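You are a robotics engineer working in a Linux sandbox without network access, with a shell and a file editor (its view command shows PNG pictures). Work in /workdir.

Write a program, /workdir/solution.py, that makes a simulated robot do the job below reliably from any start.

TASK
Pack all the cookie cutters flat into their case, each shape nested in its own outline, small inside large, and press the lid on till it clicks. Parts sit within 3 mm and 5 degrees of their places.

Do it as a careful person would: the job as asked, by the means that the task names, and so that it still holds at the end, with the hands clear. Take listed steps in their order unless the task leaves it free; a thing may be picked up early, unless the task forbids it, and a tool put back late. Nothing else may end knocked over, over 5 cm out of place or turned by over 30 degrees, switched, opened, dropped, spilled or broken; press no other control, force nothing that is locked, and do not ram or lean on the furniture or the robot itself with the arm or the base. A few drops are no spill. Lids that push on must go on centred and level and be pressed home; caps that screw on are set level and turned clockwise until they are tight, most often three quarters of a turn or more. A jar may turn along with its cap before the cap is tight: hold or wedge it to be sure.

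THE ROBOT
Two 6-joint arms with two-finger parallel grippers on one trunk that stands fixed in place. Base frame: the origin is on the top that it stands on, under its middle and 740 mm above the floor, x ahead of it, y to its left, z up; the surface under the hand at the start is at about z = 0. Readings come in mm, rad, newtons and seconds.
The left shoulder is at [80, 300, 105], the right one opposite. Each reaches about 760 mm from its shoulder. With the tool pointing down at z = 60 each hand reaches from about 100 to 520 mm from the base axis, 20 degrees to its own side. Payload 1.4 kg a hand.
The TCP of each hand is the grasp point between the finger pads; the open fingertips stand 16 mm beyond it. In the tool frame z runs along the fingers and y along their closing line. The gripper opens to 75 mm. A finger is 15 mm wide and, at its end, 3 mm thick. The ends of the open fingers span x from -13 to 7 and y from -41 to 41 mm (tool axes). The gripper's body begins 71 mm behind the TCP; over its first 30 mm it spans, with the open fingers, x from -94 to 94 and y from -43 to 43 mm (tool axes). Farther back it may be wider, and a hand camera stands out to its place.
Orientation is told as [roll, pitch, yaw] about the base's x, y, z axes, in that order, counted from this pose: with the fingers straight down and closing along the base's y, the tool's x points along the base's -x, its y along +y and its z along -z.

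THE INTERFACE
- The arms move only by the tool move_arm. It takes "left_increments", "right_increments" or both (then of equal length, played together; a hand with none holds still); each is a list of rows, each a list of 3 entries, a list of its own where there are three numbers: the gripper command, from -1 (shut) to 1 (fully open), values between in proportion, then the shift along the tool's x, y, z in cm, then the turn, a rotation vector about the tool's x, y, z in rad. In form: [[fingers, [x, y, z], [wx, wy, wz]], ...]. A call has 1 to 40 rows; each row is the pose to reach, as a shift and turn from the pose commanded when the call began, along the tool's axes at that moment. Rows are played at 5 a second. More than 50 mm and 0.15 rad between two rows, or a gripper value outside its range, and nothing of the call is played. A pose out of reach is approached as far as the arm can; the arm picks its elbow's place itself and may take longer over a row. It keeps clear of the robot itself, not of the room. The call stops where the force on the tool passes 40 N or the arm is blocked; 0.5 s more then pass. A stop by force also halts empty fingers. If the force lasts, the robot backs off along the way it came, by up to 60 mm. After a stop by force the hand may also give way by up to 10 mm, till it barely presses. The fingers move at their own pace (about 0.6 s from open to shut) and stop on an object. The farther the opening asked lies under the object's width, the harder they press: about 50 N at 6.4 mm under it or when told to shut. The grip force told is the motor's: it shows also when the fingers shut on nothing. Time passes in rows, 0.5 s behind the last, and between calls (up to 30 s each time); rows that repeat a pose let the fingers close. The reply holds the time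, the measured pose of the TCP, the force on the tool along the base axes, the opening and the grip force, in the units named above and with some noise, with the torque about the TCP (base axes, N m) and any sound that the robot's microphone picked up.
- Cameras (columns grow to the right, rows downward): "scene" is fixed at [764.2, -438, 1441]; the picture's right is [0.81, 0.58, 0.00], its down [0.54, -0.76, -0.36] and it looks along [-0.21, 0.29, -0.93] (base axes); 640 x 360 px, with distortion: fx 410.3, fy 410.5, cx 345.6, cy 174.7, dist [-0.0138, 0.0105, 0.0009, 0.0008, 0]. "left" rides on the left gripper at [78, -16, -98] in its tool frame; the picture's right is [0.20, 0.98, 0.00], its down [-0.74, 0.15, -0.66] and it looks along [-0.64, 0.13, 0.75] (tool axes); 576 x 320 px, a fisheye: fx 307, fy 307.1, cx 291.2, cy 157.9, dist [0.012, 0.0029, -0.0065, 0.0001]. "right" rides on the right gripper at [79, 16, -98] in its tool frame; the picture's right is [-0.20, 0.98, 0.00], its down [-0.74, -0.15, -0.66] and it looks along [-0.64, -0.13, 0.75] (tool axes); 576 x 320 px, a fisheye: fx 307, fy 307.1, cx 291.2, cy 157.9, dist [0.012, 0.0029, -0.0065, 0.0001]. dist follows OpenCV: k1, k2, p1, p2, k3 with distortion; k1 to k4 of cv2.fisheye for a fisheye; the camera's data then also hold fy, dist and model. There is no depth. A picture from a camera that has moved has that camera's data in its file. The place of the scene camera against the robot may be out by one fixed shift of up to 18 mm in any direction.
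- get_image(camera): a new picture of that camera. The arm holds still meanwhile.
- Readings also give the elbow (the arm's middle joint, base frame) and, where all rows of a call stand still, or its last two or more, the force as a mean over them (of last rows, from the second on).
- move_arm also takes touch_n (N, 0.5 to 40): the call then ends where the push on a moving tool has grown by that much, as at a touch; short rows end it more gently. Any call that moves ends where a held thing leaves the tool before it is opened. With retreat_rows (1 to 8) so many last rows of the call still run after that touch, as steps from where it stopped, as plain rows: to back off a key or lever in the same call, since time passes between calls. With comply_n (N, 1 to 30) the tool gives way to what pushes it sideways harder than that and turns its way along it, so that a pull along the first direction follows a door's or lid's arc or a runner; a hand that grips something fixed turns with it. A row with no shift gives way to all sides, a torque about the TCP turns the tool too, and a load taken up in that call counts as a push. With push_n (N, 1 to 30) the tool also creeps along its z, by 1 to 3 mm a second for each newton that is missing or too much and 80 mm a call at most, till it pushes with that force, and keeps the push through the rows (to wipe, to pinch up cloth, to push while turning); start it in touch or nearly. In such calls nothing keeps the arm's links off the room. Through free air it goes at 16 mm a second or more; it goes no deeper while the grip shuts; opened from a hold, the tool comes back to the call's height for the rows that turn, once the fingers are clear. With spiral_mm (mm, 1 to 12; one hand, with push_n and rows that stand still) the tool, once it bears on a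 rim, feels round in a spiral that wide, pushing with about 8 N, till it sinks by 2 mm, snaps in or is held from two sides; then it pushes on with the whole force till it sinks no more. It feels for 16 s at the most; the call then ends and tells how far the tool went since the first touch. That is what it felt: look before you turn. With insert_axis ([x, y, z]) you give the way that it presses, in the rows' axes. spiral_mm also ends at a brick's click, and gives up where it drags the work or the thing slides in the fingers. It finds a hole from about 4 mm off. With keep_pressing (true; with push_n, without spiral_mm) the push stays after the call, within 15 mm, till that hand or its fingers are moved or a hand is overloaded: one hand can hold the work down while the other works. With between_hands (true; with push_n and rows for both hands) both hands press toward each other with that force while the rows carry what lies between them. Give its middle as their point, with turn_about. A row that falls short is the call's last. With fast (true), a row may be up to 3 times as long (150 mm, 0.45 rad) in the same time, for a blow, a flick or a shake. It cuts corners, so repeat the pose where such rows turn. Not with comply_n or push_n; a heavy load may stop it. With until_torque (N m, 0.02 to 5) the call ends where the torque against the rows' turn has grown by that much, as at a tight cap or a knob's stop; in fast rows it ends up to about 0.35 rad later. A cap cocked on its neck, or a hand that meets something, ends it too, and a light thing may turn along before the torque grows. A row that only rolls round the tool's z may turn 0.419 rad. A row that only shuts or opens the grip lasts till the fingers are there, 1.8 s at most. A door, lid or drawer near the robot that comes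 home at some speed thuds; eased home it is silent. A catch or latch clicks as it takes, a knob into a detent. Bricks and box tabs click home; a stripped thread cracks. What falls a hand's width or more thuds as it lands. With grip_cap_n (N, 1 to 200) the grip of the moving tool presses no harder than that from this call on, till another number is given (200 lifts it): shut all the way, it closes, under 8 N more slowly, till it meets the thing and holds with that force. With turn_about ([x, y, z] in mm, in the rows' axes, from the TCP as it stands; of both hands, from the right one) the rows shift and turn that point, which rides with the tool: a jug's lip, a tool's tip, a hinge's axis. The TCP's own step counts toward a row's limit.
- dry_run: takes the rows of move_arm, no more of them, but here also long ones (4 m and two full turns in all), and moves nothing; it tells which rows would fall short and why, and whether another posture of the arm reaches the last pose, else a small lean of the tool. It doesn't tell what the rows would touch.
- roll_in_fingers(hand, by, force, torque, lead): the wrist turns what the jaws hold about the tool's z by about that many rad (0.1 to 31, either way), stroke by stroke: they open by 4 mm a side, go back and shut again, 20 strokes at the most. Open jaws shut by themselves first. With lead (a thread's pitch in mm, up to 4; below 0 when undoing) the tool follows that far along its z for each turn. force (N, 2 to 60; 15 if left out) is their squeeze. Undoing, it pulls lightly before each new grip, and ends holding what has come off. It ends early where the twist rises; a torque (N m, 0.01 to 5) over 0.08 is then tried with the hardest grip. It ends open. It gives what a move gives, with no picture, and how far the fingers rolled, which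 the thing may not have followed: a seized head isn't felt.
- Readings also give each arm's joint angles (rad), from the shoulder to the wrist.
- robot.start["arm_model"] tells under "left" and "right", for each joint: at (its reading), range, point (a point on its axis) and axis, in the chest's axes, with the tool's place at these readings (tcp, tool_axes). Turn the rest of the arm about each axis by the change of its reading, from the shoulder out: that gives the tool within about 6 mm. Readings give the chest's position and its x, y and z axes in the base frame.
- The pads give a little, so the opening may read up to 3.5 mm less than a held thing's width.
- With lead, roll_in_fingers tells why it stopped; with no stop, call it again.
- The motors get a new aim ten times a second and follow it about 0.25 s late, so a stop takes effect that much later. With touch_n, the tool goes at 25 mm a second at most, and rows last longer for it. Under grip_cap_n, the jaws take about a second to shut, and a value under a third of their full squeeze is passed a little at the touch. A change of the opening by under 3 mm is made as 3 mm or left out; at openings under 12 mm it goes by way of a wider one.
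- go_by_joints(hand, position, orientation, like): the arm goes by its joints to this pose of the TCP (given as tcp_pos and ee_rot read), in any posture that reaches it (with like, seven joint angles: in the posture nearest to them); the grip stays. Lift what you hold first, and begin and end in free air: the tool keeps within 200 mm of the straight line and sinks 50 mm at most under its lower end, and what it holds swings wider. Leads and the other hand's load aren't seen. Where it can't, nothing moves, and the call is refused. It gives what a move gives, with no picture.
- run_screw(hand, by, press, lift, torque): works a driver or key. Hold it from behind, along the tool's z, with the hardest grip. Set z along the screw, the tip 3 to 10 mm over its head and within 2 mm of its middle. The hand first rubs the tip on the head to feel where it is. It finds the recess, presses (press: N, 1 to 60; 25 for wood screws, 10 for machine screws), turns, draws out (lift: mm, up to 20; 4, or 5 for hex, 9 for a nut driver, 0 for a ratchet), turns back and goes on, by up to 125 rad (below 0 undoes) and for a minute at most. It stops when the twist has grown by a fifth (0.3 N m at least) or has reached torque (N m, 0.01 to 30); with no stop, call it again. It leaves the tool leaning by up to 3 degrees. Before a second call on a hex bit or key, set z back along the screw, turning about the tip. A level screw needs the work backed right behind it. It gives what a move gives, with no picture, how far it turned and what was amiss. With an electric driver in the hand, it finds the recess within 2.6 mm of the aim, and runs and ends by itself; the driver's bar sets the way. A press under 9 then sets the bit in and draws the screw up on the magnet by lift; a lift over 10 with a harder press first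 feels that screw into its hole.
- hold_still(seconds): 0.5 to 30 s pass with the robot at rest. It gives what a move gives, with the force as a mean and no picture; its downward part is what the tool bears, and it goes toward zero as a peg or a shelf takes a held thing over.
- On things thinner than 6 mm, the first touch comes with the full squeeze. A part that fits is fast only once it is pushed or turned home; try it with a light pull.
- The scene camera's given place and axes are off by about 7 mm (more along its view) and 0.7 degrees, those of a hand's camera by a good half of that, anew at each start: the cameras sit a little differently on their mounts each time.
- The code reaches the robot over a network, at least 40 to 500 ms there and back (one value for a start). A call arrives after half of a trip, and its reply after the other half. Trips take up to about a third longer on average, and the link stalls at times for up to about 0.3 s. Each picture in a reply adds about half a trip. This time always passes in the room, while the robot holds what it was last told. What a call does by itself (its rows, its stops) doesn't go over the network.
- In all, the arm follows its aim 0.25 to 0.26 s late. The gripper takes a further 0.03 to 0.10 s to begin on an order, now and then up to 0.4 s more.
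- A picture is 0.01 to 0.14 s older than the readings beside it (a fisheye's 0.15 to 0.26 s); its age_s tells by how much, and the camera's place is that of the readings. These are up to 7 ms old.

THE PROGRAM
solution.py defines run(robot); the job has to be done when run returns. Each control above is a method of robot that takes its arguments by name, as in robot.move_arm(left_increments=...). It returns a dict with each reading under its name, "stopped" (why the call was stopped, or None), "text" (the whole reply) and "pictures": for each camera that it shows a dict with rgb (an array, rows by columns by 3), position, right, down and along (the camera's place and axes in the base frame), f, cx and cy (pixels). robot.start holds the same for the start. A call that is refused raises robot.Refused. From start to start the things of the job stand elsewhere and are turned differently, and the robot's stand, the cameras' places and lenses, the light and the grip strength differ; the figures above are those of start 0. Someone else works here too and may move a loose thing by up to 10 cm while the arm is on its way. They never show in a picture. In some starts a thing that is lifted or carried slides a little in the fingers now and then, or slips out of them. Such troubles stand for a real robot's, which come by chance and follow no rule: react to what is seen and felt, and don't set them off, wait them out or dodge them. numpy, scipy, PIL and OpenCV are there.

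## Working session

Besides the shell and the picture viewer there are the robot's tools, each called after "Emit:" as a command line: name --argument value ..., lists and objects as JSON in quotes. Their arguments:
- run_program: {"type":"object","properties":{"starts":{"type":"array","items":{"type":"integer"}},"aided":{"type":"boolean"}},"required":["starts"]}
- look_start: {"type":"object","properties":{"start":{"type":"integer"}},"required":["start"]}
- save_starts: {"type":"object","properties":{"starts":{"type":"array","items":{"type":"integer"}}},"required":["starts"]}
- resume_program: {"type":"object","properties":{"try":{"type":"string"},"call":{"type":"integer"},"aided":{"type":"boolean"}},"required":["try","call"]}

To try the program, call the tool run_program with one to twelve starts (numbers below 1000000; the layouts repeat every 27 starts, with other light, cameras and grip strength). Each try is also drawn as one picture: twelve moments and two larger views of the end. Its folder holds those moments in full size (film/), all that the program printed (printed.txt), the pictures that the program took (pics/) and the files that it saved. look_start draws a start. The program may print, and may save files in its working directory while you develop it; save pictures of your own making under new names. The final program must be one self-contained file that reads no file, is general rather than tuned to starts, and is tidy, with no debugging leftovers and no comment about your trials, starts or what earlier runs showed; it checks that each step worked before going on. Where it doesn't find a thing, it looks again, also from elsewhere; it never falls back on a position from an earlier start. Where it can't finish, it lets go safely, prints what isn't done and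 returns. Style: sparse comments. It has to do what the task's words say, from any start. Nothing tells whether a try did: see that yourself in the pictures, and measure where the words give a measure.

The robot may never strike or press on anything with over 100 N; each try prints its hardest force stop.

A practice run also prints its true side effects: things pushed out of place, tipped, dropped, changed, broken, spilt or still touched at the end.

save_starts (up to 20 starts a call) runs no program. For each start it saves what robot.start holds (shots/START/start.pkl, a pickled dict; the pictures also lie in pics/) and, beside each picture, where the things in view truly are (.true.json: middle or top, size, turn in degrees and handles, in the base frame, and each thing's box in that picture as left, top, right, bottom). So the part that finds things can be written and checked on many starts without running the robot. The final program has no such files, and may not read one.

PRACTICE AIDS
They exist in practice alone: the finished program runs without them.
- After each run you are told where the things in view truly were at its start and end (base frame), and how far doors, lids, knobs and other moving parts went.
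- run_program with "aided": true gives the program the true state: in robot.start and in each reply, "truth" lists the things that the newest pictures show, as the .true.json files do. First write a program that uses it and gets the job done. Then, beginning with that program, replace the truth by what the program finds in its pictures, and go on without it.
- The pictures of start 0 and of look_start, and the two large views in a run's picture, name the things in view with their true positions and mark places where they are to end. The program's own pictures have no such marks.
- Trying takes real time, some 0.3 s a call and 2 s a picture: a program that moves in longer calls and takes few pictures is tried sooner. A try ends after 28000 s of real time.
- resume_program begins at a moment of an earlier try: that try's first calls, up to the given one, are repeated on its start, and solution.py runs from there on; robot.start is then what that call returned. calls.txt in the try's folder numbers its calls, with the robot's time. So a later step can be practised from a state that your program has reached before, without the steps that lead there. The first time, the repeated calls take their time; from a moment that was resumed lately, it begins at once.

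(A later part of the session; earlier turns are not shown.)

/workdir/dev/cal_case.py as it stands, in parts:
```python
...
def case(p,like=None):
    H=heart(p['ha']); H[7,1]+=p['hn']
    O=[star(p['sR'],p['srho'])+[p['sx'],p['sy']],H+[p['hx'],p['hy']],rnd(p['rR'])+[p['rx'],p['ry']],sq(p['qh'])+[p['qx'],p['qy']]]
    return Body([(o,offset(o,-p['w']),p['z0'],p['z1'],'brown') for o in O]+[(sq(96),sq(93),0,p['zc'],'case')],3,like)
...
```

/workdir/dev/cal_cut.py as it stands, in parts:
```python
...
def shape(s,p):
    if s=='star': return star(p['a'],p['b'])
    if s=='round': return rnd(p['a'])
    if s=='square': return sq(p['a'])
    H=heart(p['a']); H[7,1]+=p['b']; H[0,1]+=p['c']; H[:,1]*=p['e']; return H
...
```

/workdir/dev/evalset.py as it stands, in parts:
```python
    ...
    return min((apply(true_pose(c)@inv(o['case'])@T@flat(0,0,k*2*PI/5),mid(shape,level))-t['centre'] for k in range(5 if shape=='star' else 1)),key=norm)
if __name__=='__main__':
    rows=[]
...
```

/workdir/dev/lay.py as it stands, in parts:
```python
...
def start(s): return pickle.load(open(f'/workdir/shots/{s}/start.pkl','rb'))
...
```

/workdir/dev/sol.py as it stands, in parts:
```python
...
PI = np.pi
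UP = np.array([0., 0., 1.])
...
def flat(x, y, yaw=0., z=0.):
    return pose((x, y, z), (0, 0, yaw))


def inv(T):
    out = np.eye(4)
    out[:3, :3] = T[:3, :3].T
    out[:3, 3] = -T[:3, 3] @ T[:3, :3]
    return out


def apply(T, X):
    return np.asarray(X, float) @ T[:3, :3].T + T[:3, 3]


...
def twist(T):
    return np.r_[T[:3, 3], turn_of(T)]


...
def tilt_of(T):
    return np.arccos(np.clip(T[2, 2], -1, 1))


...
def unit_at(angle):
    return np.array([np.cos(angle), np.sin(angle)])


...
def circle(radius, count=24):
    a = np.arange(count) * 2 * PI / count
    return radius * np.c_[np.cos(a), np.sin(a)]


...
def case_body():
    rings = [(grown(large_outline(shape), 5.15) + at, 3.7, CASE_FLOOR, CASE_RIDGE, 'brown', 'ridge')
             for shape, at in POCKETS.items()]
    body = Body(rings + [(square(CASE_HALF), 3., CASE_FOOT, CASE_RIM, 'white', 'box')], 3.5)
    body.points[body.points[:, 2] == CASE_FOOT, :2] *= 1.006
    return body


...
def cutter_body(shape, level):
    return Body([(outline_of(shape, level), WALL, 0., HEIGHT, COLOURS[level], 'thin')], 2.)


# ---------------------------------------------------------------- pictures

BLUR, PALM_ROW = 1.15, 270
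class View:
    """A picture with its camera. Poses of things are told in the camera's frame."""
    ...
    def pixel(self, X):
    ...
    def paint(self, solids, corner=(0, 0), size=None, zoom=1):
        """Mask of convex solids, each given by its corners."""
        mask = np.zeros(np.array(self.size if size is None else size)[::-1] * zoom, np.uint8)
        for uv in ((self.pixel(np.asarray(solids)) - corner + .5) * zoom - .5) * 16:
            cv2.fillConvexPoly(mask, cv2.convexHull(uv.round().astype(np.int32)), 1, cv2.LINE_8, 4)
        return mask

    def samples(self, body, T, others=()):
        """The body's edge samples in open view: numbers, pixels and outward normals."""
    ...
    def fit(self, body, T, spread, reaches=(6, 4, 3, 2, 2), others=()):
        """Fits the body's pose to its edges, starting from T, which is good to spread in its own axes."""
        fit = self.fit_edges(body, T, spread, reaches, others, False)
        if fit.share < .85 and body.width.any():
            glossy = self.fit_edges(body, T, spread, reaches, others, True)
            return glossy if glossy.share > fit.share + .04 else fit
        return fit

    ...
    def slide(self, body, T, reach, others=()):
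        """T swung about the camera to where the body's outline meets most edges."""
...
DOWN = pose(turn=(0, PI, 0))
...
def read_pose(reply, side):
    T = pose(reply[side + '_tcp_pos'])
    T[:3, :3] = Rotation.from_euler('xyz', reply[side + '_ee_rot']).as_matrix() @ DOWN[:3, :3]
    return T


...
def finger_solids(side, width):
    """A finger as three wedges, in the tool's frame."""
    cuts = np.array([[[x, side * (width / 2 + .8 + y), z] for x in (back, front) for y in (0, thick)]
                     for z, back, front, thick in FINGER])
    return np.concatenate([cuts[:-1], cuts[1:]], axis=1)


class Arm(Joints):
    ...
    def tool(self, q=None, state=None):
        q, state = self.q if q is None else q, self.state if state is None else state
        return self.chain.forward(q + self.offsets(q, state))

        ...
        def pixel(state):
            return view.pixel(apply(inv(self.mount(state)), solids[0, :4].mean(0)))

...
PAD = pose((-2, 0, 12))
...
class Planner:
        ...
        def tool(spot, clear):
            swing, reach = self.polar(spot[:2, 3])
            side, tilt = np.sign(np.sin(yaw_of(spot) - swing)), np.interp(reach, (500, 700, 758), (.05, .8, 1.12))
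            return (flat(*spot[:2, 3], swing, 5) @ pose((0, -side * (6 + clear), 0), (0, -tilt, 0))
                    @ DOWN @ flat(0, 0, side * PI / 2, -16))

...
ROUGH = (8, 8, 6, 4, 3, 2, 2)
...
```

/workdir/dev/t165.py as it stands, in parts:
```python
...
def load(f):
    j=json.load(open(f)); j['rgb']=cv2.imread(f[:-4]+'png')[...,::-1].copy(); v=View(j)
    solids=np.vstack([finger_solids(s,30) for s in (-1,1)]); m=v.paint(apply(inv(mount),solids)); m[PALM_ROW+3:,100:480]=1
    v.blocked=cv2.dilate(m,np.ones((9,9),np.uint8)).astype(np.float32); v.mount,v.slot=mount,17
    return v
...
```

```bash
cd /workdir; cp dev/final_076.py solution.py; grep -n -i "star\|TROUBLE" runs/078_start432/log.txt | head -20; cat > dev/t170.py <<'E'
import json,glob,pickle,sys,re
from sol import *
side='right'; case=flat(438,-198,np.radians(-45)); star=flat(554,-149,np.radians(-53))
st=pickle.load(open(f'/workdir/shots/0/start.pkl','rb')); mount=inv(read_pose(st,side))@View(st['pictures'][side]).told
F=sorted(glob.glob(f'/workdir/runs/077_start432/pics/*_{side}.json'),key=lambda f:int(f.split('/')[-1].split('_')[0]))
ims=[]
for f in F:
    n=int(f.split('/')[-1].split('_')[0])
    if n<127: continue
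    j=json.load(open(f)); j['rgb']=cv2.imread(f[:-4]+'png')[...,::-1].copy(); v=View(j)
    dark=(j['rgb'].max(-1)<60)&(np.ptp(j['rgb'].astype(int),axis=-1)<8); dark[:90]=0
    m=cv2.morphologyEx(np.uint8(dark),cv2.MORPH_OPEN,np.ones((3,3))); m[PALM_ROW+3:,100:480]=1
    v.blocked=cv2.dilate(m,np.ones((7,7),np.uint8)).astype(np.float32)
    T=inv(v.told)@case; T=v.slide(case_body(),T,50); fit=v.fit(case_body(),T,(15,15,15,.08,.08,.1),(14,11)+ROUGH)
    S=fit.place@inv(case)@star; oth=[(case_body(),fit.place)]
    body=cutter_body('star',2)
    c=v.fit(body,S,(8,8,6,.04,.04,.1),ROUGH,oth)
    cam=case@inv(fit.place); tool=cam@inv(mount)
    print(n,'case %.2f %d'%(fit.share,fit.count),'star %.2f %d'%(c.share,c.count),twist(inv(S)@c.place)*[1,1,1,57,57,57],'pad',apply(tool,PAD[:3,3]),'tilt %.2f'%tilt_of(tool@DOWN),'told-true',(v.told-cam)[:3,3])
    im=cv2.resize(j['rgb'][...,::-1],None,fx=4,fy=4,interpolation=cv2.INTER_CUBIC); im=np.uint8(255*(im/255.)**.7)
    i,uv,nn=v.samples(body,c.place,oth)
    for p in uv: cv2.circle(im,tuple(np.int32(p*4+1.5)),1,(0,255,255),-1)
    ctr=np.int32(v.pixel(apply(c.place,11*UP))*4); im=cv2.copyMakeBorder(im,600,600,600,600,0); ctr=np.clip(ctr+600,190,[im.shape[1]-190,im.shape[0]-190])
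    crop=im[ctr[1]-180:ctr[1]+180,ctr[0]-180:ctr[0]+180].copy(); cv2.putText(crop,'%d %.2f %d'%(n,c.share,c.count),(4,20),0,.6,(255,255,255),2); ims.append(crop)
ims=ims[:16]
cv2.imwrite('../pics/s432c.png',np.vstack([np.hstack(ims[k:k+4]) for k in range(0,16,4)]))
E
cd dev; python3 t170.py
```

```text
139:spot 2 [ 597. -141.] 0.00 star 0.92 89
140:pick small star cutter [ 594.  -141.1    1.1] cost 4.03 q [ 294.  1012.3  735.8 1032.1   -2.2  -68.5] tilt 0.42 49.53
153:take small star cutter 33.53 34.20 [0.2 0.2 0.6]
190:CHECK small star cutter 0.11 0.18 [ -6.4 -11.9] [ -4.3 -13.3  -1.  -87.4  -9.2]
197:CHECK small star cutter 0.26 0.25 [  0.6 -11.9] [ -8.7 -12.8  -2.4 -87.6  89.4]
204:CHECK small star cutter 0.23 0.17 [-0.9 -6.3] [ -7.  -11.7  -0.1   9.9 -77.7]
211:CHECK small star cutter 0.09 0.10 [-10.7 -12.7] [-10.6 -12.7   0.8  96.6  27.1]
218:CHECK small star cutter 0.26 0.23 [-1.8 -9.6] [ -8.5 -10.3  -2.9 -40.1  48.2]
220:TROUBLE the small star cutter does not show in its pocket 
227:spot 2 [ 433.1 -134.1] 0.00 star 0.96 88
228:pick small star cutter [ 449.5 -132.2    8.1] cost 1.02 q [ 311.9  606.8 1396.3 1198.2   25.6 1702.2] tilt 0.00 49.53
241:take small star cutter 33.53 34.00 [ 1.2 -0.4 -0. ]
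268:CHECK small star cutter 0.85 0.84 [-0.6  0.4] [-0.6  0.4 -0.2  7.5 -0.8]
440:spot 1 [ 336. -357.] 0.00 star 0.93 127
441:pick medium star cutter [ 337.7 -355.7   -0.1] cost 0.90 q [  -47.7   146.9  2073.6   985.9    29.  -1486.3] tilt 0.00 59.48
454:take medium star cutter 43.48 44.00 [-0.3 -0.1 -1.1]
127 case 0.53 151 star 0.95 59 [ 5.7  0.1 -0.3  0.2 -0.2 -0.3] pad [ 568.3 -154.7   72.1] tilt 0.50 told-true [ 9.4  4.3 -2.3]
136 case 0.69 321 star 0.92 69 [ 5.8 -0.2  0.6  0.4 -0.1 -0.3] pad [ 533.4 -150.1   74.5] tilt 0.25 told-true [  8.1  -0.3 -10.5]
140 case 0.77 138 star 0.85 56 [ 4.2 -0.4  0.7  0.2  1.1 -0.1] pad [ 553.7 -142.4   47.7] tilt 0.52 told-true [ 8.4 -1.2 -4.6]
143 case 0.58 91 star 0.66 31 [ 4.4 -0.3 -0.3 -0.1  0.6 -0.2] pad [ 557.8 -140.6   23.6] tilt 0.51 told-true [ 8.6 -2.2 -2.6]
152 case 0.82 221 star 0.89 31 [ 5.3 -2.5  1.1 -1.1 -0.4 -1. ] pad [ 497.6 -199.3   71.1] tilt 0.24 told-true [ 9.3 -0.2  1.5]
157 case 0.90 65 star 0.79 37 [ 5.  -0.7  0.4 -0.   0.6 -0.3] pad [ 558.3 -155.4   70.4] tilt 0.45 told-true [9.1 0.5 0.6]
165 case 0.70 341 star 0.91 69 [ 5.1 -0.5  0.9  0.3  0.2 -0.4] pad [ 513.1 -148.8   73.7] tilt 0.24 told-true [  7.7   0.1 -10. ]
170 case 0.72 128 star 0.87 60 [ 3.1 -0.8  1.2  0.   1.6  0. ] pad [ 555.3 -142.2   51.7] tilt 0.53 told-true [ 8.6 -0.9 -5.7]
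172 case 0.60 96 star 0.66 23 [ 3.6 -0.7 -0.3 -0.   0.7 -0.3] pad [ 556.6 -141.6   22.4] tilt 0.51 told-true [ 8.8 -2.5 -2.5]
182 case 0.57 164 star 0.92 48 [ 4.6 -0.5 -0.2  0.6 -0.1 -0.5] pad [ 548.8 -165.3   71.1] tilt 0.50 told-true [ 9.3  4.7 -1.8]
188 case 0.68 147 star 0.79 65 [ 3.7 -1.1  0.1  0.1  1.  -0.3] pad [ 556.1 -149.6   62.1] tilt 0.71 told-true [ 6.9 -4.1 -3.8]
196 case 0.68 328 star 0.87 78 [ 4.6 -1.   0.6  0.1 -0.2 -0.6] pad [ 515.8 -153.3   74. ] tilt 0.24 told-true [  7.7   0.1 -10.4]
200 case 0.74 129 star 0.86 60 [ 2.7 -1.2  1.   0.1  1.6 -0. ] pad [ 556.6 -142.1   51.7] tilt 0.53 told-true [ 8.3 -1.1 -5.4]
203 case 0.60 100 star 0.58 14 [ 2.  -1.8 -0.5 -0.1  0.2  0.1] pad [ 554.4 -141.8   21.4] tilt 0.51 told-true [ 8.5 -2.5 -2.5]
212 case 0.79 215 star 0.97 32 [ 2.3 -4.4  1.  -1.1 -0.7 -0.7] pad [ 495.7 -194.1   73.4] tilt 0.25 told-true [ 9.4 -0.6  1.5]
216 case 1.00 60 star 0.96 26 [ 3.8 -1.  -2.2 -1.5 -0.3  0.1] pad [ 571.4 -150.2   61.2] tilt 0.57 told-true [ 5.6 -0.6 -0.5]
225 case 0.72 341 star 0.87 61 [ 2.7 -2.2 -0.1  0.9 -0.1  0.3] pad [ 514.2 -144.5   71.6] tilt 0.24 told-true [  7.5   0.3 -10.2]
229 case 0.74 136 star 0.84 53 [ 0.6 -2.6  0.6  0.   1.3  0.6] pad [ 552.6 -143.    48.6] tilt 0.53 told-true [ 8.6 -1.3 -4.7]
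231 case 0.66 110 star 0.00 0 [0. 0. 0. 0. 0. 0.] pad [ 552.9 -142.2   20.9] tilt 0.50 told-true [ 8.8 -0.6 -3.8]
241 case 0.61 186 star 0.89 42 [ 1.7 -1.6 -0.8  1.1 -0.5 -0.2] pad [ 541.8 -166.4   72.5] tilt 0.50 told-true [ 9.2  3.8 -1.8]
245 case 0.84 104 star 0.94 30 [ 1.9 -2.6  0.2  0.2 -0.3  0.1] pad [ 551.4 -145.4   66.9] tilt 0.51 told-true [9.6 2.7 0.5]
249 case 0.73 137 star 0.00 0 [0. 0. 0. 0. 0. 0.] pad [ 553.1 -143.8   29.7] tilt 0.63 told-true [ 6.9  2.6 -1. ]
258 case 0.72 336 star 0.91 64 [ 1.7 -2.5  0.4  0.3 -0.2  0.1] pad [ 518.  -144.9   75.5] tilt 0.24 told-true [  7.8  -0.2 -10.2]
262 case 0.76 137 star 0.85 57 [-0.1 -2.7  0.9  0.1  1.4  0.6] pad [ 553.2 -142.8   52.1] tilt 0.53 told-true [ 8.9 -1.1 -5.2]
264 case 0.59 104 star 0.00 0 [0. 0. 0. 0. 0. 0.] pad [ 553.  -143.3   19.5] tilt 0.52 told-true [ 7.4 -3.   1. ]
274 case 0.79 224 star 0.91 30 [ 0.9 -4.   0.7 -0.9 -0.4 -0.4] pad [ 492.1 -193.7   73.8] tilt 0.25 told-true [ 9.5 -0.2  1.4]
278 case 0.90 76 star 0.95 37 [ 0.2 -2.9  0.6  0.4  1.   0.3] pad [ 544.9 -131.    59.9] tilt 0.42 told-true [9.2 1.8 0.8]
287 case 0.72 352 star 0.88 63 [ 0.8 -2.3  0.3  0.9  0.5  0.1] pad [ 510.9 -143.5   72. ] tilt 0.24 told-true [ 7.6 -0.3 -9.9]
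291 case 0.72 137 star 0.82 56 [-0.7 -2.6  0.7  0.3  1.3  0.1] pad [ 551.3 -141.4   51.6] tilt 0.53 told-true [ 8.9 -1.1 -4.5]
293 case 0.59 107 star 0.00 0 [0. 0. 0. 0. 0. 0.] pad [ 552.2 -142.8   18.3] tilt 0.52 told-true [ 7.3 -2.8  1.3]
303 case 0.60 170 star 0.96 45 [-0.3 -1.8 -0.6  0.9 -0.6 -0.7] pad [ 541.9 -164.    72.1] tilt 0.50 told-true [ 9.   3.7 -1.8]
307 case 1.00 60 star 0.97 29 [ 0.8 -1.4 -1.7 -1.  -0.1 -0.1] pad [ 570.1 -158.2   62.9] tilt 0.52 told-true [ 6.8 -0.4  0.8]
```

View /workdir/pics/s432c.png

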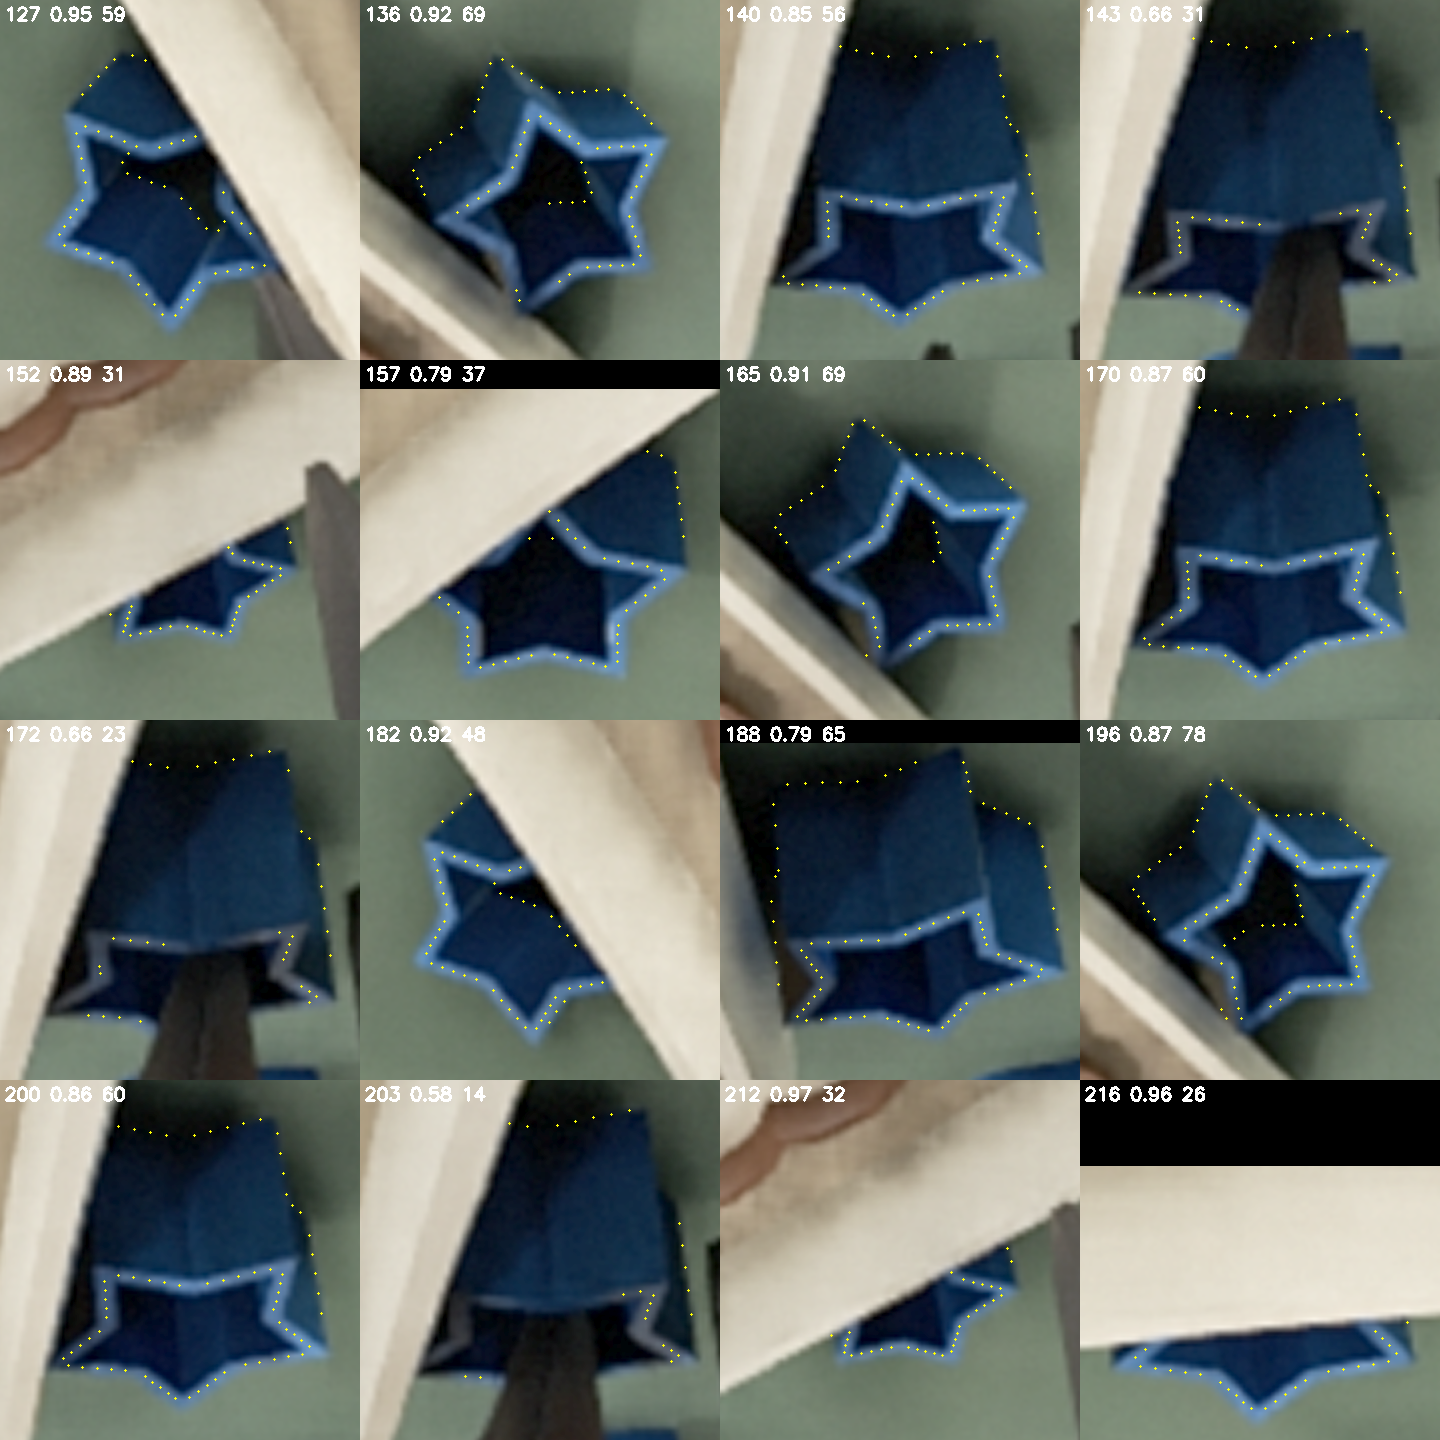

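```bash
cd /workdir/dev; cat > t171.py <<'E'
import json,glob,pickle,sys,re,types
from sol import *
side='right'; case=flat(438,-198,np.radians(-45)); star=flat(554,-149,np.radians(-53))
st=pickle.load(open(f'/workdir/shots/0/start.pkl','rb')); mount=inv(read_pose(st,side))@View(st['pictures'][side]).told
def load(n,width):
    f=f'/workdir/runs/077_start432/pics/{n}_right.json'
    j=json.load(open(f)); j['rgb']=cv2.imread(f[:-4]+'png')[...,::-1].copy(); v=View(j)
    solids=np.vstack([finger_solids(k,width) for k in (-1,1)]); m=v.paint(apply(inv(mount),solids)); m[PALM_ROW+3:,100:480]=1
    v.blocked=cv2.dilate(m,np.ones((7,7),np.uint8)).astype(np.float32)
    T=inv(v.told)@case; T=v.slide(case_body(),T,50); fit=v.fit(case_body(),T,(15,15,15,.08,.08,.1),(14,11)+ROUGH)
    return v,fit.place
body=cutter_body('star',2); rng=np.random.default_rng(0)
if __name__=='__main__':
  for hov,n in ((140,143),(170,172),(200,203),(229,231),(262,264),(291,293)):
    v,C=load(hov,14); S=inv(C)@v.fit(body,C@inv(case)@star,(8,8,6,.04,.04,.1),ROUGH,[(case_body(),C)]).place
    v,C=load(n,14); S=C@S; oth=[(case_body(),C)]
    c=v.fit(body,S,(8,8,6,.04,.04,.1),ROUGH,oth); print(n,'plain %.2f %d'%(c.share,c.count),twist(inv(S)@c.place)[:3])
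    for off in (0,2,4,8,15,40):
        r=[v.fit(body,S@flat(*off*unit_at(a)),(2,2,1,.01,.01,.03),(6,4,3,2,2),oth) for a in np.arange(6)*PI/3]
        print('   off',off,' '.join('%.2f/%d'%(c.share,c.count) for c in r))
E
python3 t171.py; cat evalset.py; ls ../sets; grep -n "see_lid\|self.reach\|self.pick" ../src/80_lid.py
```

```text
143 plain 0.56 31 [-0.4  0.1 -1. ]
   off 0 0.56/31 0.56/31 0.56/31 0.56/31 0.56/31 0.56/31
   off 2 0.56/31 0.58/32 0.56/31 0.56/30 0.57/31 0.56/31
   off 4 0.58/32 0.55/31 0.40/20 0.56/30 0.56/30 0.00/0
   off 8 0.10/5 0.15/8 0.20/9 0.40/20 0.17/8 0.00/0
   off 15 0.00/0 0.13/5 0.10/6 0.00/0 0.00/0 0.00/0
   off 40 0.00/0 0.11/6 0.00/0 0.00/0 0.00/0 0.00/0
172 plain 0.44 21 [-0.5 -0.2 -0.9]
   off 0 0.46/22 0.46/22 0.46/22 0.46/22 0.46/22 0.46/22
   off 2 0.48/23 0.48/23 0.46/22 0.48/23 0.48/23 0.46/22
   off 4 0.45/22 0.12/5 0.24/10 0.48/23 0.48/23 0.23/11
   off 8 0.00/0 0.14/6 0.21/9 0.27/11 0.00/0 0.00/0
   off 15 0.00/0 0.25/11 0.10/6 0.00/0 0.00/0 0.00/0
   off 40 0.00/0 0.00/0 0.00/0 0.00/0 0.00/0 0.00/0
203 plain 0.36 16 [-0.8 -0.6 -1.6]
   off 0 0.35/15 0.35/15 0.35/15 0.35/15 0.35/15 0.35/15
   off 2 0.11/5 0.00/0 0.34/15 0.40/17 0.37/16 0.36/16
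   off 4 0.00/0 0.00/0 0.34/11 0.40/17 0.40/17 0.29/12
   off 8 0.00/0 0.00/0 0.24/7 0.21/7 0.27/10 0.00/0
   off 15 0.00/0 0.18/8 0.16/10 0.00/0 0.00/0 0.00/0
   off 40 0.00/0 0.00/0 0.00/0 0.00/0 0.00/0 0.00/0
231 plain 0.37 14 [ 1.6  0.5 -2.7]
   off 0 0.29/10 0.29/10 0.29/10 0.29/10 0.29/10 0.29/10
   off 2 0.00/0 0.00/0 0.34/12 0.33/11 0.35/11 0.29/10
   off 4 0.00/0 0.00/0 0.29/8 0.28/9 0.34/11 0.00/0
   off 8 0.00/0 0.00/0 0.17/5 0.29/9 0.00/0 0.00/0
   off 15 0.00/0 0.17/7 0.00/0 0.00/0 0.00/0 0.00/0
   off 40 0.00/0 0.06/3 0.00/0 0.00/0 0.00/0 0.00/0
264 plain 0.41 12 [ 0.9  0.3 -3. ]
   off 0 0.38/11 0.38/11 0.38/11 0.38/11 0.38/11 0.38/11
   off 2 0.35/11 0.20/6 0.29/9 0.38/11 0.36/10 0.34/10
   off 4 0.00/0 0.00/0 0.19/5 0.33/9 0.37/10 0.00/0
   off 8 0.00/0 0.00/0 0.17/5 0.15/4 0.00/0 0.00/0
   off 15 0.00/0 0.15/6 0.10/6 0.00/0 0.00/0 0.00/0
   off 40 0.00/0 0.08/4 0.00/0 0.00/0 0.00/0 0.00/0
293 plain 0.57 13 [ 2.4  2.2 -3.7]
   off 0 0.33/8 0.33/8 0.33/8 0.33/8 0.33/8 0.33/8
   off 2 0.00/0 0.00/0 0.42/10 0.42/10 0.46/11 0.21/6
   off 4 0.00/0 0.00/0 0.25/6 0.32/8 0.00/0 0.09/3
   off 8 0.00/0 0.00/0 0.18/5 0.12/3 0.00/0 0.00/0
   off 15 0.00/0 0.15/5 0.11/7 0.00/0 0.00/0 0.00/0
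   off 40 0.00/0 0.10/5 0.00/0 0.00/0 0.00/0 0.00/0
from tv import *
from replay import unpack
import glob,sys
def view(o):
    v=View(dict(o['pic'],rgb=cv2.imdecode(o['pic']['rgb'],1))); v.blocked=np.unpackbits(o['blocked'])[:320*576].reshape(320,576).astype(np.float32); v.mount,v.slot=o['mount'],(o['width']/2+2)*(o['width']>28); return v
def allsets(pat='*'): return [o for f in sorted(glob.glob(f'/workdir/sets/{pat}.pkl')) for o in pickle.load(open(f,'rb'))]
def hiders(o,s): return [(cutter_body(a,b),o['case']@p) for a,b,p in o['nests'] if a==s]+[(case_body(),o['case'])] if o['case'] is not None else []
def mid(shape,level):
    P=outline_of(shape,level); return np.r_[(P.max(0)+P.min(0))/2,11]
def name(shape,level): return f'{SIZES[level]} {shape} cutter'
def err(o,shape,level,T):
    """fitted centre minus true centre, in the base frame's axes"""
    t=o['truth'].get(name(shape,level)); c=o['truth'].get('cookie cutter case')
    if not t or not c or o['case'] is None: return None
    return min((apply(true_pose(c)@inv(o['case'])@T@flat(0,0,k*2*PI/5),mid(shape,level))-t['centre'] for k in range(5 if shape=='star' else 1)),key=norm)
if __name__=='__main__':
    rows=[]
    for o in allsets():
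        if o['held'] and o['held'][0]!='lid' and o['case'] is not None:
            s,l,T=o['held']; v=view(o); f=v.fit(cutter_body(s,l),T,(4,4,4,.08,.08,.1),ROUGH,hiders(o,s)); e=err(o,s,l,f.place)
            if e is not None: rows.append((o['run'],s,l,o['n'],f.share,*e))
    out=[]
    for key,g in itertools.groupby(rows,lambda r:r[:3]):
        g=list(g); A=np.array([r[4:] for r in g]); E=norm(A[:,1:])
        out.append(f'{key[0][9:]} {key[1][:2]}{key[2]} s{A[:,0].mean():.2f} e{np.median(E):.1f}/{E.max():.1f}@{g[E.argmax()][3]}')
    print(' | '.join(out)); A=np.array([r[4:] for r in rows]); print('mean share',A[:,0].mean(),'err>2.2',(norm(A[:,1:])>2.2).sum(),len(A))
013_start22.pkl
013_start24.pkl
013_start3.pkl
013_start6.pkl
014_start1.pkl
014_start8.pkl
8:    def see_lid(self, lid, view=None, wide=False):
37:                    self.see_lid(lid, view, wide=True)
51:        grip = self.reach(lid, grips, self.see_lid)
91:            if self.pick(lid, lambda: self.plan.knob_grips(lid.place), self.see_lid):
191:        self.see_lid(lid, self.go_and_look(apply(lid.place, LID_TOP * UP), len(self.plan.shunned), heights=(150, 200)))
```

```bash
cd /workdir; sed -n 150,222p runs/078_start432/log.txt | cut -c1-170; cat src/80_lid.py | sed -n 1,150p
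```

```text
again 0.91 58 [ 0.2 -0.  -1.  -0.7  9.  -1.6]
at grasp [ 0.3  0.3  0.8  0.6 -0.5  3.5]
at grasp [ 0.3  0.3  0.8  0.6 -0.5  3.5]
take small star cutter 33.53 34.20 [0.2 0.2 0.6]
follow [ 0.   0.7 17.1 -6.7 -1.9 -1.7] [ 0 -1  0  1  0  0]
#101 right
held 0.80 65 [  0.3   0.5  -0.   -3.    7.  -23.1]
follow [-1.7  5.6 -1.7  2.3 -5.8 -0.5] [ 1  1  1 -1  1  1]
#105 right
case 0.77 283 [ 2.1  0.5 -0.4 -3.2 -3.9 -3.6]
steady 0.73 0.78
line up 1.50 34.32 [ -3.   -2.   28.3 -15.7  16.    4.9] 14.49
follow [ 0.5  1.2  0.7 -0.8 -5.   0.3] [ 0  1  1 -1  1  1]
nudge [ 0.   8.1  0.  -3.   6.1  0. ] [ 0.9 14.5  0.9 -3.7  5.4 -2.1] [ 0.  22.7  0.  11.6 10.2  0. ]
nudge [ 0.  -7.4  0.   0.   0.   0. ] [ 1.1 -3.9 -1.1  0.4 -0.2  0.3] [ 0.  28.2  0.   0.   0.   0. ]
#109 right
case 0.72 232 [ 0.  -0.2 -0.  -3.6 -1.2 -3.3]
held 0.84 67 [ -0.7  -0.3  -0.3  -0.4   6.8 -54.5]
line up 1.50 4.89 [ -0.6  -0.2  -0.   -4.4   7.3 -50.5] 2.59
nudge [  0.   0.   0.  -8.   0. -40.] [  1.7  -0.8   0.9  -1.7   0.6 -37.1] [ 0.   0.   0.  10.6  0.  17.1]
nudge [  0.    0.    0.   -8.8  -2.5 -12.9] [ -0.8   0.4  -0.6 -10.6  -2.5 -15. ] [ 0.   0.   0.  15.6 15.5 20. ]
nudge [0. 0. 0. 2. 0. 0.] [-0.2 -0.7  0.6 -0.1 -0.  -0.1] [ 0.  0.  0. 12.  0.  0.]
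#113 right
case 0.73 242 [ 0.  -0.3  0.2 -3.  -1.1 -3.1]
held 0.80 65 [-0.1  0.1  0.   1.2  2.7  4.5]
line up 1.50 5.24 [  0.    0.5  -0.  -12.7   7.4   2.8] 1.05
nudge [0.  9.9 0.  0.  0.  0. ] [ 0.6  8.5 -0.4  0.5 -0.  -0.3] [ 0. 18.  0.  0.  0.  0.]
nudge [0.  7.2 0.  0.  0.  0. ] [-1.1  1.3 -0.3  0.3  0.1 -0.2] [ 0.  19.1  0.   0.   0.   0. ]
nudge [0.  6.2 0.  0.  0.  0. ] [-0.8  0.8 -0.1  0.2  0.1  0.6] [ 0.  19.1  0.   0.   0.   0. ]
nudge [0.  5.5 0.  0.  0.  0. ] [-0.1  3.2 -0.1  0.1 -0.1 -0.2] [ 0.  19.1  0.   0.   0.   0. ]
#118 right
case 0.74 238 [ 0.  -0.2  0.1 -3.3 -0.7 -3.1]
steady 0.68 0.96
held 0.96 47 [ -8.7 -13.4  -2.2 -14.1 625.2 -87.4]
passed 2.50 [ -0.    0.5   1.6 -12.5   7.4   3.7]
follow [  0.    9.7 -12.3   7.3  -0.1  -1.7] [ 0 -1 -1  1  0  0]
#121 right
tip 1.03 [-0.1  0.4] True [ 2.2 -1.2 -3.8]
tip 0.98 [0.4 0.5] True [ 2.3 -1.3 -3.6]
case 0.70 283 [ 0.1  0.1  0.2  2.4 -1.   2. ]
CHECK small star cutter 0.11 0.18 [ -6.4 -11.9] [ -4.3 -13.3  -1.  -87.4  -9.2]
  inner [nan nan]
follow [-1.2  3.7 -0.9  9.7  3.3 -2.6] [-1 -1  1 -1 -1 -1]
#125 right
tip 0.83 [-0.6 -0.2] False [ 2.3 -1.3 -3.6]
tip 0.95 [-0.4 -0.4] True [ 2.2 -1.2 -3.7]
case 0.66 258 [ 0.2 -0.  -0.1  2.3  2.1  2.3]
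CHECK small star cutter 0.26 0.25 [  0.6 -11.9] [ -8.7 -12.8  -2.4 -87.6  89.4]
  inner [nan nan]
follow [-0.7  1.5  1.1  0.1  1.4  2.8] [ 1 -1  1 -1  1 -1]
#129 right
tip 1.03 [-0.3 -0.4] True [ 2.  -1.1 -3.7]
tip 1.01 [0.1 0.4] True [ 2.  -1.1 -3.6]
case 0.75 199 [0.9 0.6 0.  2.5 3.4 3.1]
CHECK small star cutter 0.23 0.17 [-0.9 -6.3] [ -7.  -11.7  -0.1   9.9 -77.7]
  inner [nan nan]
follow [ 0.9  2.4  0.2 -0.6  1.8 -4.9] [-1  1 -1  1 -1  1]
#133 right
tip 0.69 [0.2 0.7] False [ 2.  -1.1 -3.6]
tip 0.69 [0.4 1.2] False [ 2.  -1.1 -3.6]
case 0.72 339 [-1.4  0.4 -0.7 -2.1  2.1  1.5]
CHECK small star cutter 0.09 0.10 [-10.7 -12.7] [-10.6 -12.7   0.8  96.6  27.1]
  inner [nan nan]
follow [-3.6  2.9 -0.8  6.4 -1.6 -3.8] [ 1 -1  1 -1 -1 -1]
#137 right
tip 0.82 [-0.1  0.3] False [ 1.9 -1.1 -3.6]
tip 0.92 [-0.4 -0.3] True [ 1.8 -1.  -3.7]
case 0.66 256 [ 0.3 -0.2  0.4  0.4  0.3  0.5]
CHECK small star cutter 0.26 0.23 [-1.8 -9.6] [ -8.5 -10.3  -2.9 -40.1  48.2]
  inner [nan nan]
TROUBLE the small star cutter does not show in its pocket 
#138 scene
survey 0 0 0 0 1 1 1 1 2 2 2 [11.5  7.7]
class Closer(Packer):
    """Fetches the lid and presses it on."""

    def __init__(self, robot):
        super().__init__(robot)
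        self.clicked = False

    def see_lid(self, lid, view=None, wide=False):
        view, back = view or self.look(), inv(self.arm.camera())
        start, others = back @ lid.place, [(case_body(), back @ self.table.case)] if lid.place[2, 3] < 8 else []
        fit = view.fit(lid.body, start, (15, 15, 4, .03, .03, .1), ROUGH, others)
        for height, lean in ((0, .08), (17, .2), (CASE_RIM, .2)):
            if fit.good(.7, 50) and not (wide and height == 0):
                break
            starts = [view.slide(lid.body, back @ levelled(lid.place, height) @ flat(0, 0, turn), 60)
                      for turn in np.arange(-5, 6) * .14]
            fits = [view.fit(lid.body, T, (25, 25, 15, lean, lean, .1), ROUGH, others * (height == 0)) for T in starts]
            fit = max(fits + [fit], key=lambda f: f.count)
        log('lid', fit.share, fit.count, twist(inv(start) @ fit.place) * [1, 1, 1, 1e3, 1e3, 1e3])  #D
        if not fit.good(.55, 50):
            self.table.trust['lid'] = .35
            raise Trouble('the lid is not where it was')
        place = self.arm.camera() @ fit.place
        if tilt_of(place) < .08 and (place[2, 3] < 10 or gap(place, self.table.case)[0] > 200):
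            self.arm.learn('thing', fit, wide)
            place = self.arm.camera() @ fit.place
            place = levelled(place, np.clip(place[2, 3], -3, 3))
        self.table.add(lid, place)

    def find_lid(self):
        table = self.table
        for attempt in range(4):
            if table.lid is not None:
                lid = Lid(table.lid)
                try:
                    view = self.go_and_look(apply(lid.place, LID_TOP * UP), attempt, heights=(110, 150, 200))
                    self.see_lid(lid, view, wide=True)
                    return lid
                except Trouble as trouble:
                    print(f'Looking again: {trouble}.')
            self.stand_back(attempt)
        raise Trouble('the lid was not found')

    def drag(self, lid, firm):
        """Pinches a far lid's knob, takes up some of its weight and slides it nearer. False if this arm cannot."""
        arm, plan = self.arm, self.plan

        def grips():
            return (grip for grip in plan.knob_pinches(lid.place, firm)[:8] if plan.lane(lid.place, grip))

        grip = self.reach(lid, grips, self.see_lid)
        if grip is None:
            return False
        lane = plan.lane(lid.place, grip)
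        if lane:
            self.shut(lid, grip, 20.)
            rolls = 22 < grip.width < 30  # such a grip tips the lid up by itself
            start, rises = arm.tool(), np.interp(range(len(lane)), (4, len(lane) - 1), (0, 0) if rolls else (11, 4))
            if arm.follow([plan.lifted(arm.q, rises[0])], step=8, free=False) and arm.width > 8:
                arm.follow([arm.angles(raised(T, rise) @ start) for T, rise in zip(lane, rises)], step=16, free=False)
                self.table.lid = levelled(arm.tool() @ grip.shut)
            log('dragged', firm, grip.width, self.table.lid[:2, 3], arm.width, (arm.tool() - start)[2, 3])  #D
        self.back_off(grip)
        self.climb()
        return True

    def push(self, lid):
        """Pushes a far lid from the side with the shut fingers. False if that gains nothing."""
        arm = self.arm
        for poses, place in itertools.islice(self.plan.lid_pushes(levelled(lid.place)), 6):
            stroke, tip = [arm.angles(T) for T in poses], pose(apply(poses[0], 16 * UP))
            path = self.way_to(self.plan.lifted(stroke[0], 30), stroke)
            if path:
                arm.opening = 0
                self.travel(path)
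                self.move([self.plan.lifted(stroke[0], rise) for rise in (20, 10, 0)], step=12, free=False)
                arm.sink(inv(poses[0]) @ tip, tip)
                log('push from', arm.miss(np.eye(4), poses[0])[:3], apply(arm.tool(), (0, 0, 16)), 'lid', lid.place[:2, 3], yaw_of(lid.place), self.plan.polar(lid.place[:2, 3])[1])  #D
                self.table.lid = place
                self.move(stroke[1:], step=8, free=False)
                log('push to', arm.miss(np.eye(4), poses[-1])[:3], apply(arm.tool(), (0, 0, 16)), 'lid', place[:2, 3], yaw_of(place), self.plan.polar(place[:2, 3])[1])  #D
                self.move([arm.angles(arm.tool() @ pose((-8, 0, 0)))], step=8, free=False)
                self.climb()
                return True
        return False

    def take_lid(self):
        """Picks the lid up, after bringing it nearer if it is far. False if this arm gets no further."""
        for attempt in range(14):
            lid = self.find_lid()
            if self.pick(lid, lambda: self.plan.knob_grips(lid.place), self.see_lid):
                return True
            if not (attempt % 4 == 3 and self.push(lid) or self.drag(lid, firm=True) or attempt < 4 and self.push(lid)
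                    or not self.nearer_to_idle(lid) and self.drag(lid, firm=False)):
                return False
        raise Trouble('the lid could not be brought near')

    def fetch_lid(self):
        """Ends with the lid in a grip that suits the case."""
        for regrips in range(6):
            if self.held is not None:
                suits = tilt_of(self.grasp @ DOWN) < .38 and self.plan.lid_seats(inv(self.grasp)).min() < np.inf
                if self.arm is self.main and self.attempts < 3 and (suits or regrips > 3):
                    return
                self.set_aside(lambda place: any(grip.cost < 50 for grip in self.plan.knob_grips(place)))
                if self.attempts > 2:
                    self.find_case()
            if self.arm is not self.main:
                self.change_arms()
            if not self.take_lid() and self.nearer_to_idle(Lid(self.table.lid)):
                self.change_arms()
                self.take_lid()
            if self.held is None:
                raise Trouble('the lid is out of reach')
        raise Trouble('the lid could not be gripped well')

    def sight_case(self, seat):
        """The held lid hides the case, so this looks at it from either side."""
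        arm, plan = self.arm, self.plan
        arm.loosen()
        over, seen = raised(seat, 16) @ inv(self.grasp), 0
        for side in (1, -1):
            shifts = [np.r_[distance * unit_at(side * angle), 0]
                      for distance in (190, 160, 220) for angle in (1.4, 1.1, 1.7, .7)]
            poses = [pose(levelled(over @ DOWN)[:3, :3] @ (shift * [-1, 1, 1])) @ over for shift in shifts]
            if self.go_to_first([T for T in poses if plan.rate(T, arm.width) < 4]):
                view = self.look()
                self.see_held(view)
                seen += self.see_case(view, wide=True) is not None
        if not seen:
            self.table.trust['case'] = .35
            raise Trouble('the case is not where it was')

    def seat_lid(self, attempt):
        """Hooks a lowered corner of the lid over the case, draws it against the walls and levels the lid."""
        arm, plan, table = self.arm, self.plan, self.table
        turns = [flat(0, 0, k * PI / 2, CASE_RIM) for k in range(4)]
        margins = np.array([arm.margin(table.case @ T @ inv(self.grasp)) for T in turns])
        turn = turns[np.argmin(np.minimum(plan.lid_seats(inv(self.grasp)), 99 - margins))]
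        self.sight_case(table.case @ turn)
        seat = table.case @ turn
        ways = [np.r_[unit_at(PI / 4 + corner * PI / 2), 0] for corner in attempt + np.arange(4)]
        way = max(ways, key=lambda way: min(plan.clearance(arm.angles(seat @ pose(12 * way) @ inv(self.grasp))), 15))

        def lid_at(out, height, lean):
            return seat @ pose(out * way + height * UP, lean * np.cross(UP, way))

        if not self.go_to_first([lid_at(9, 20, .06) @ inv(self.grasp)]):
            raise Trouble('there is no clear way to the case')
        self.see_held(self.look())
```

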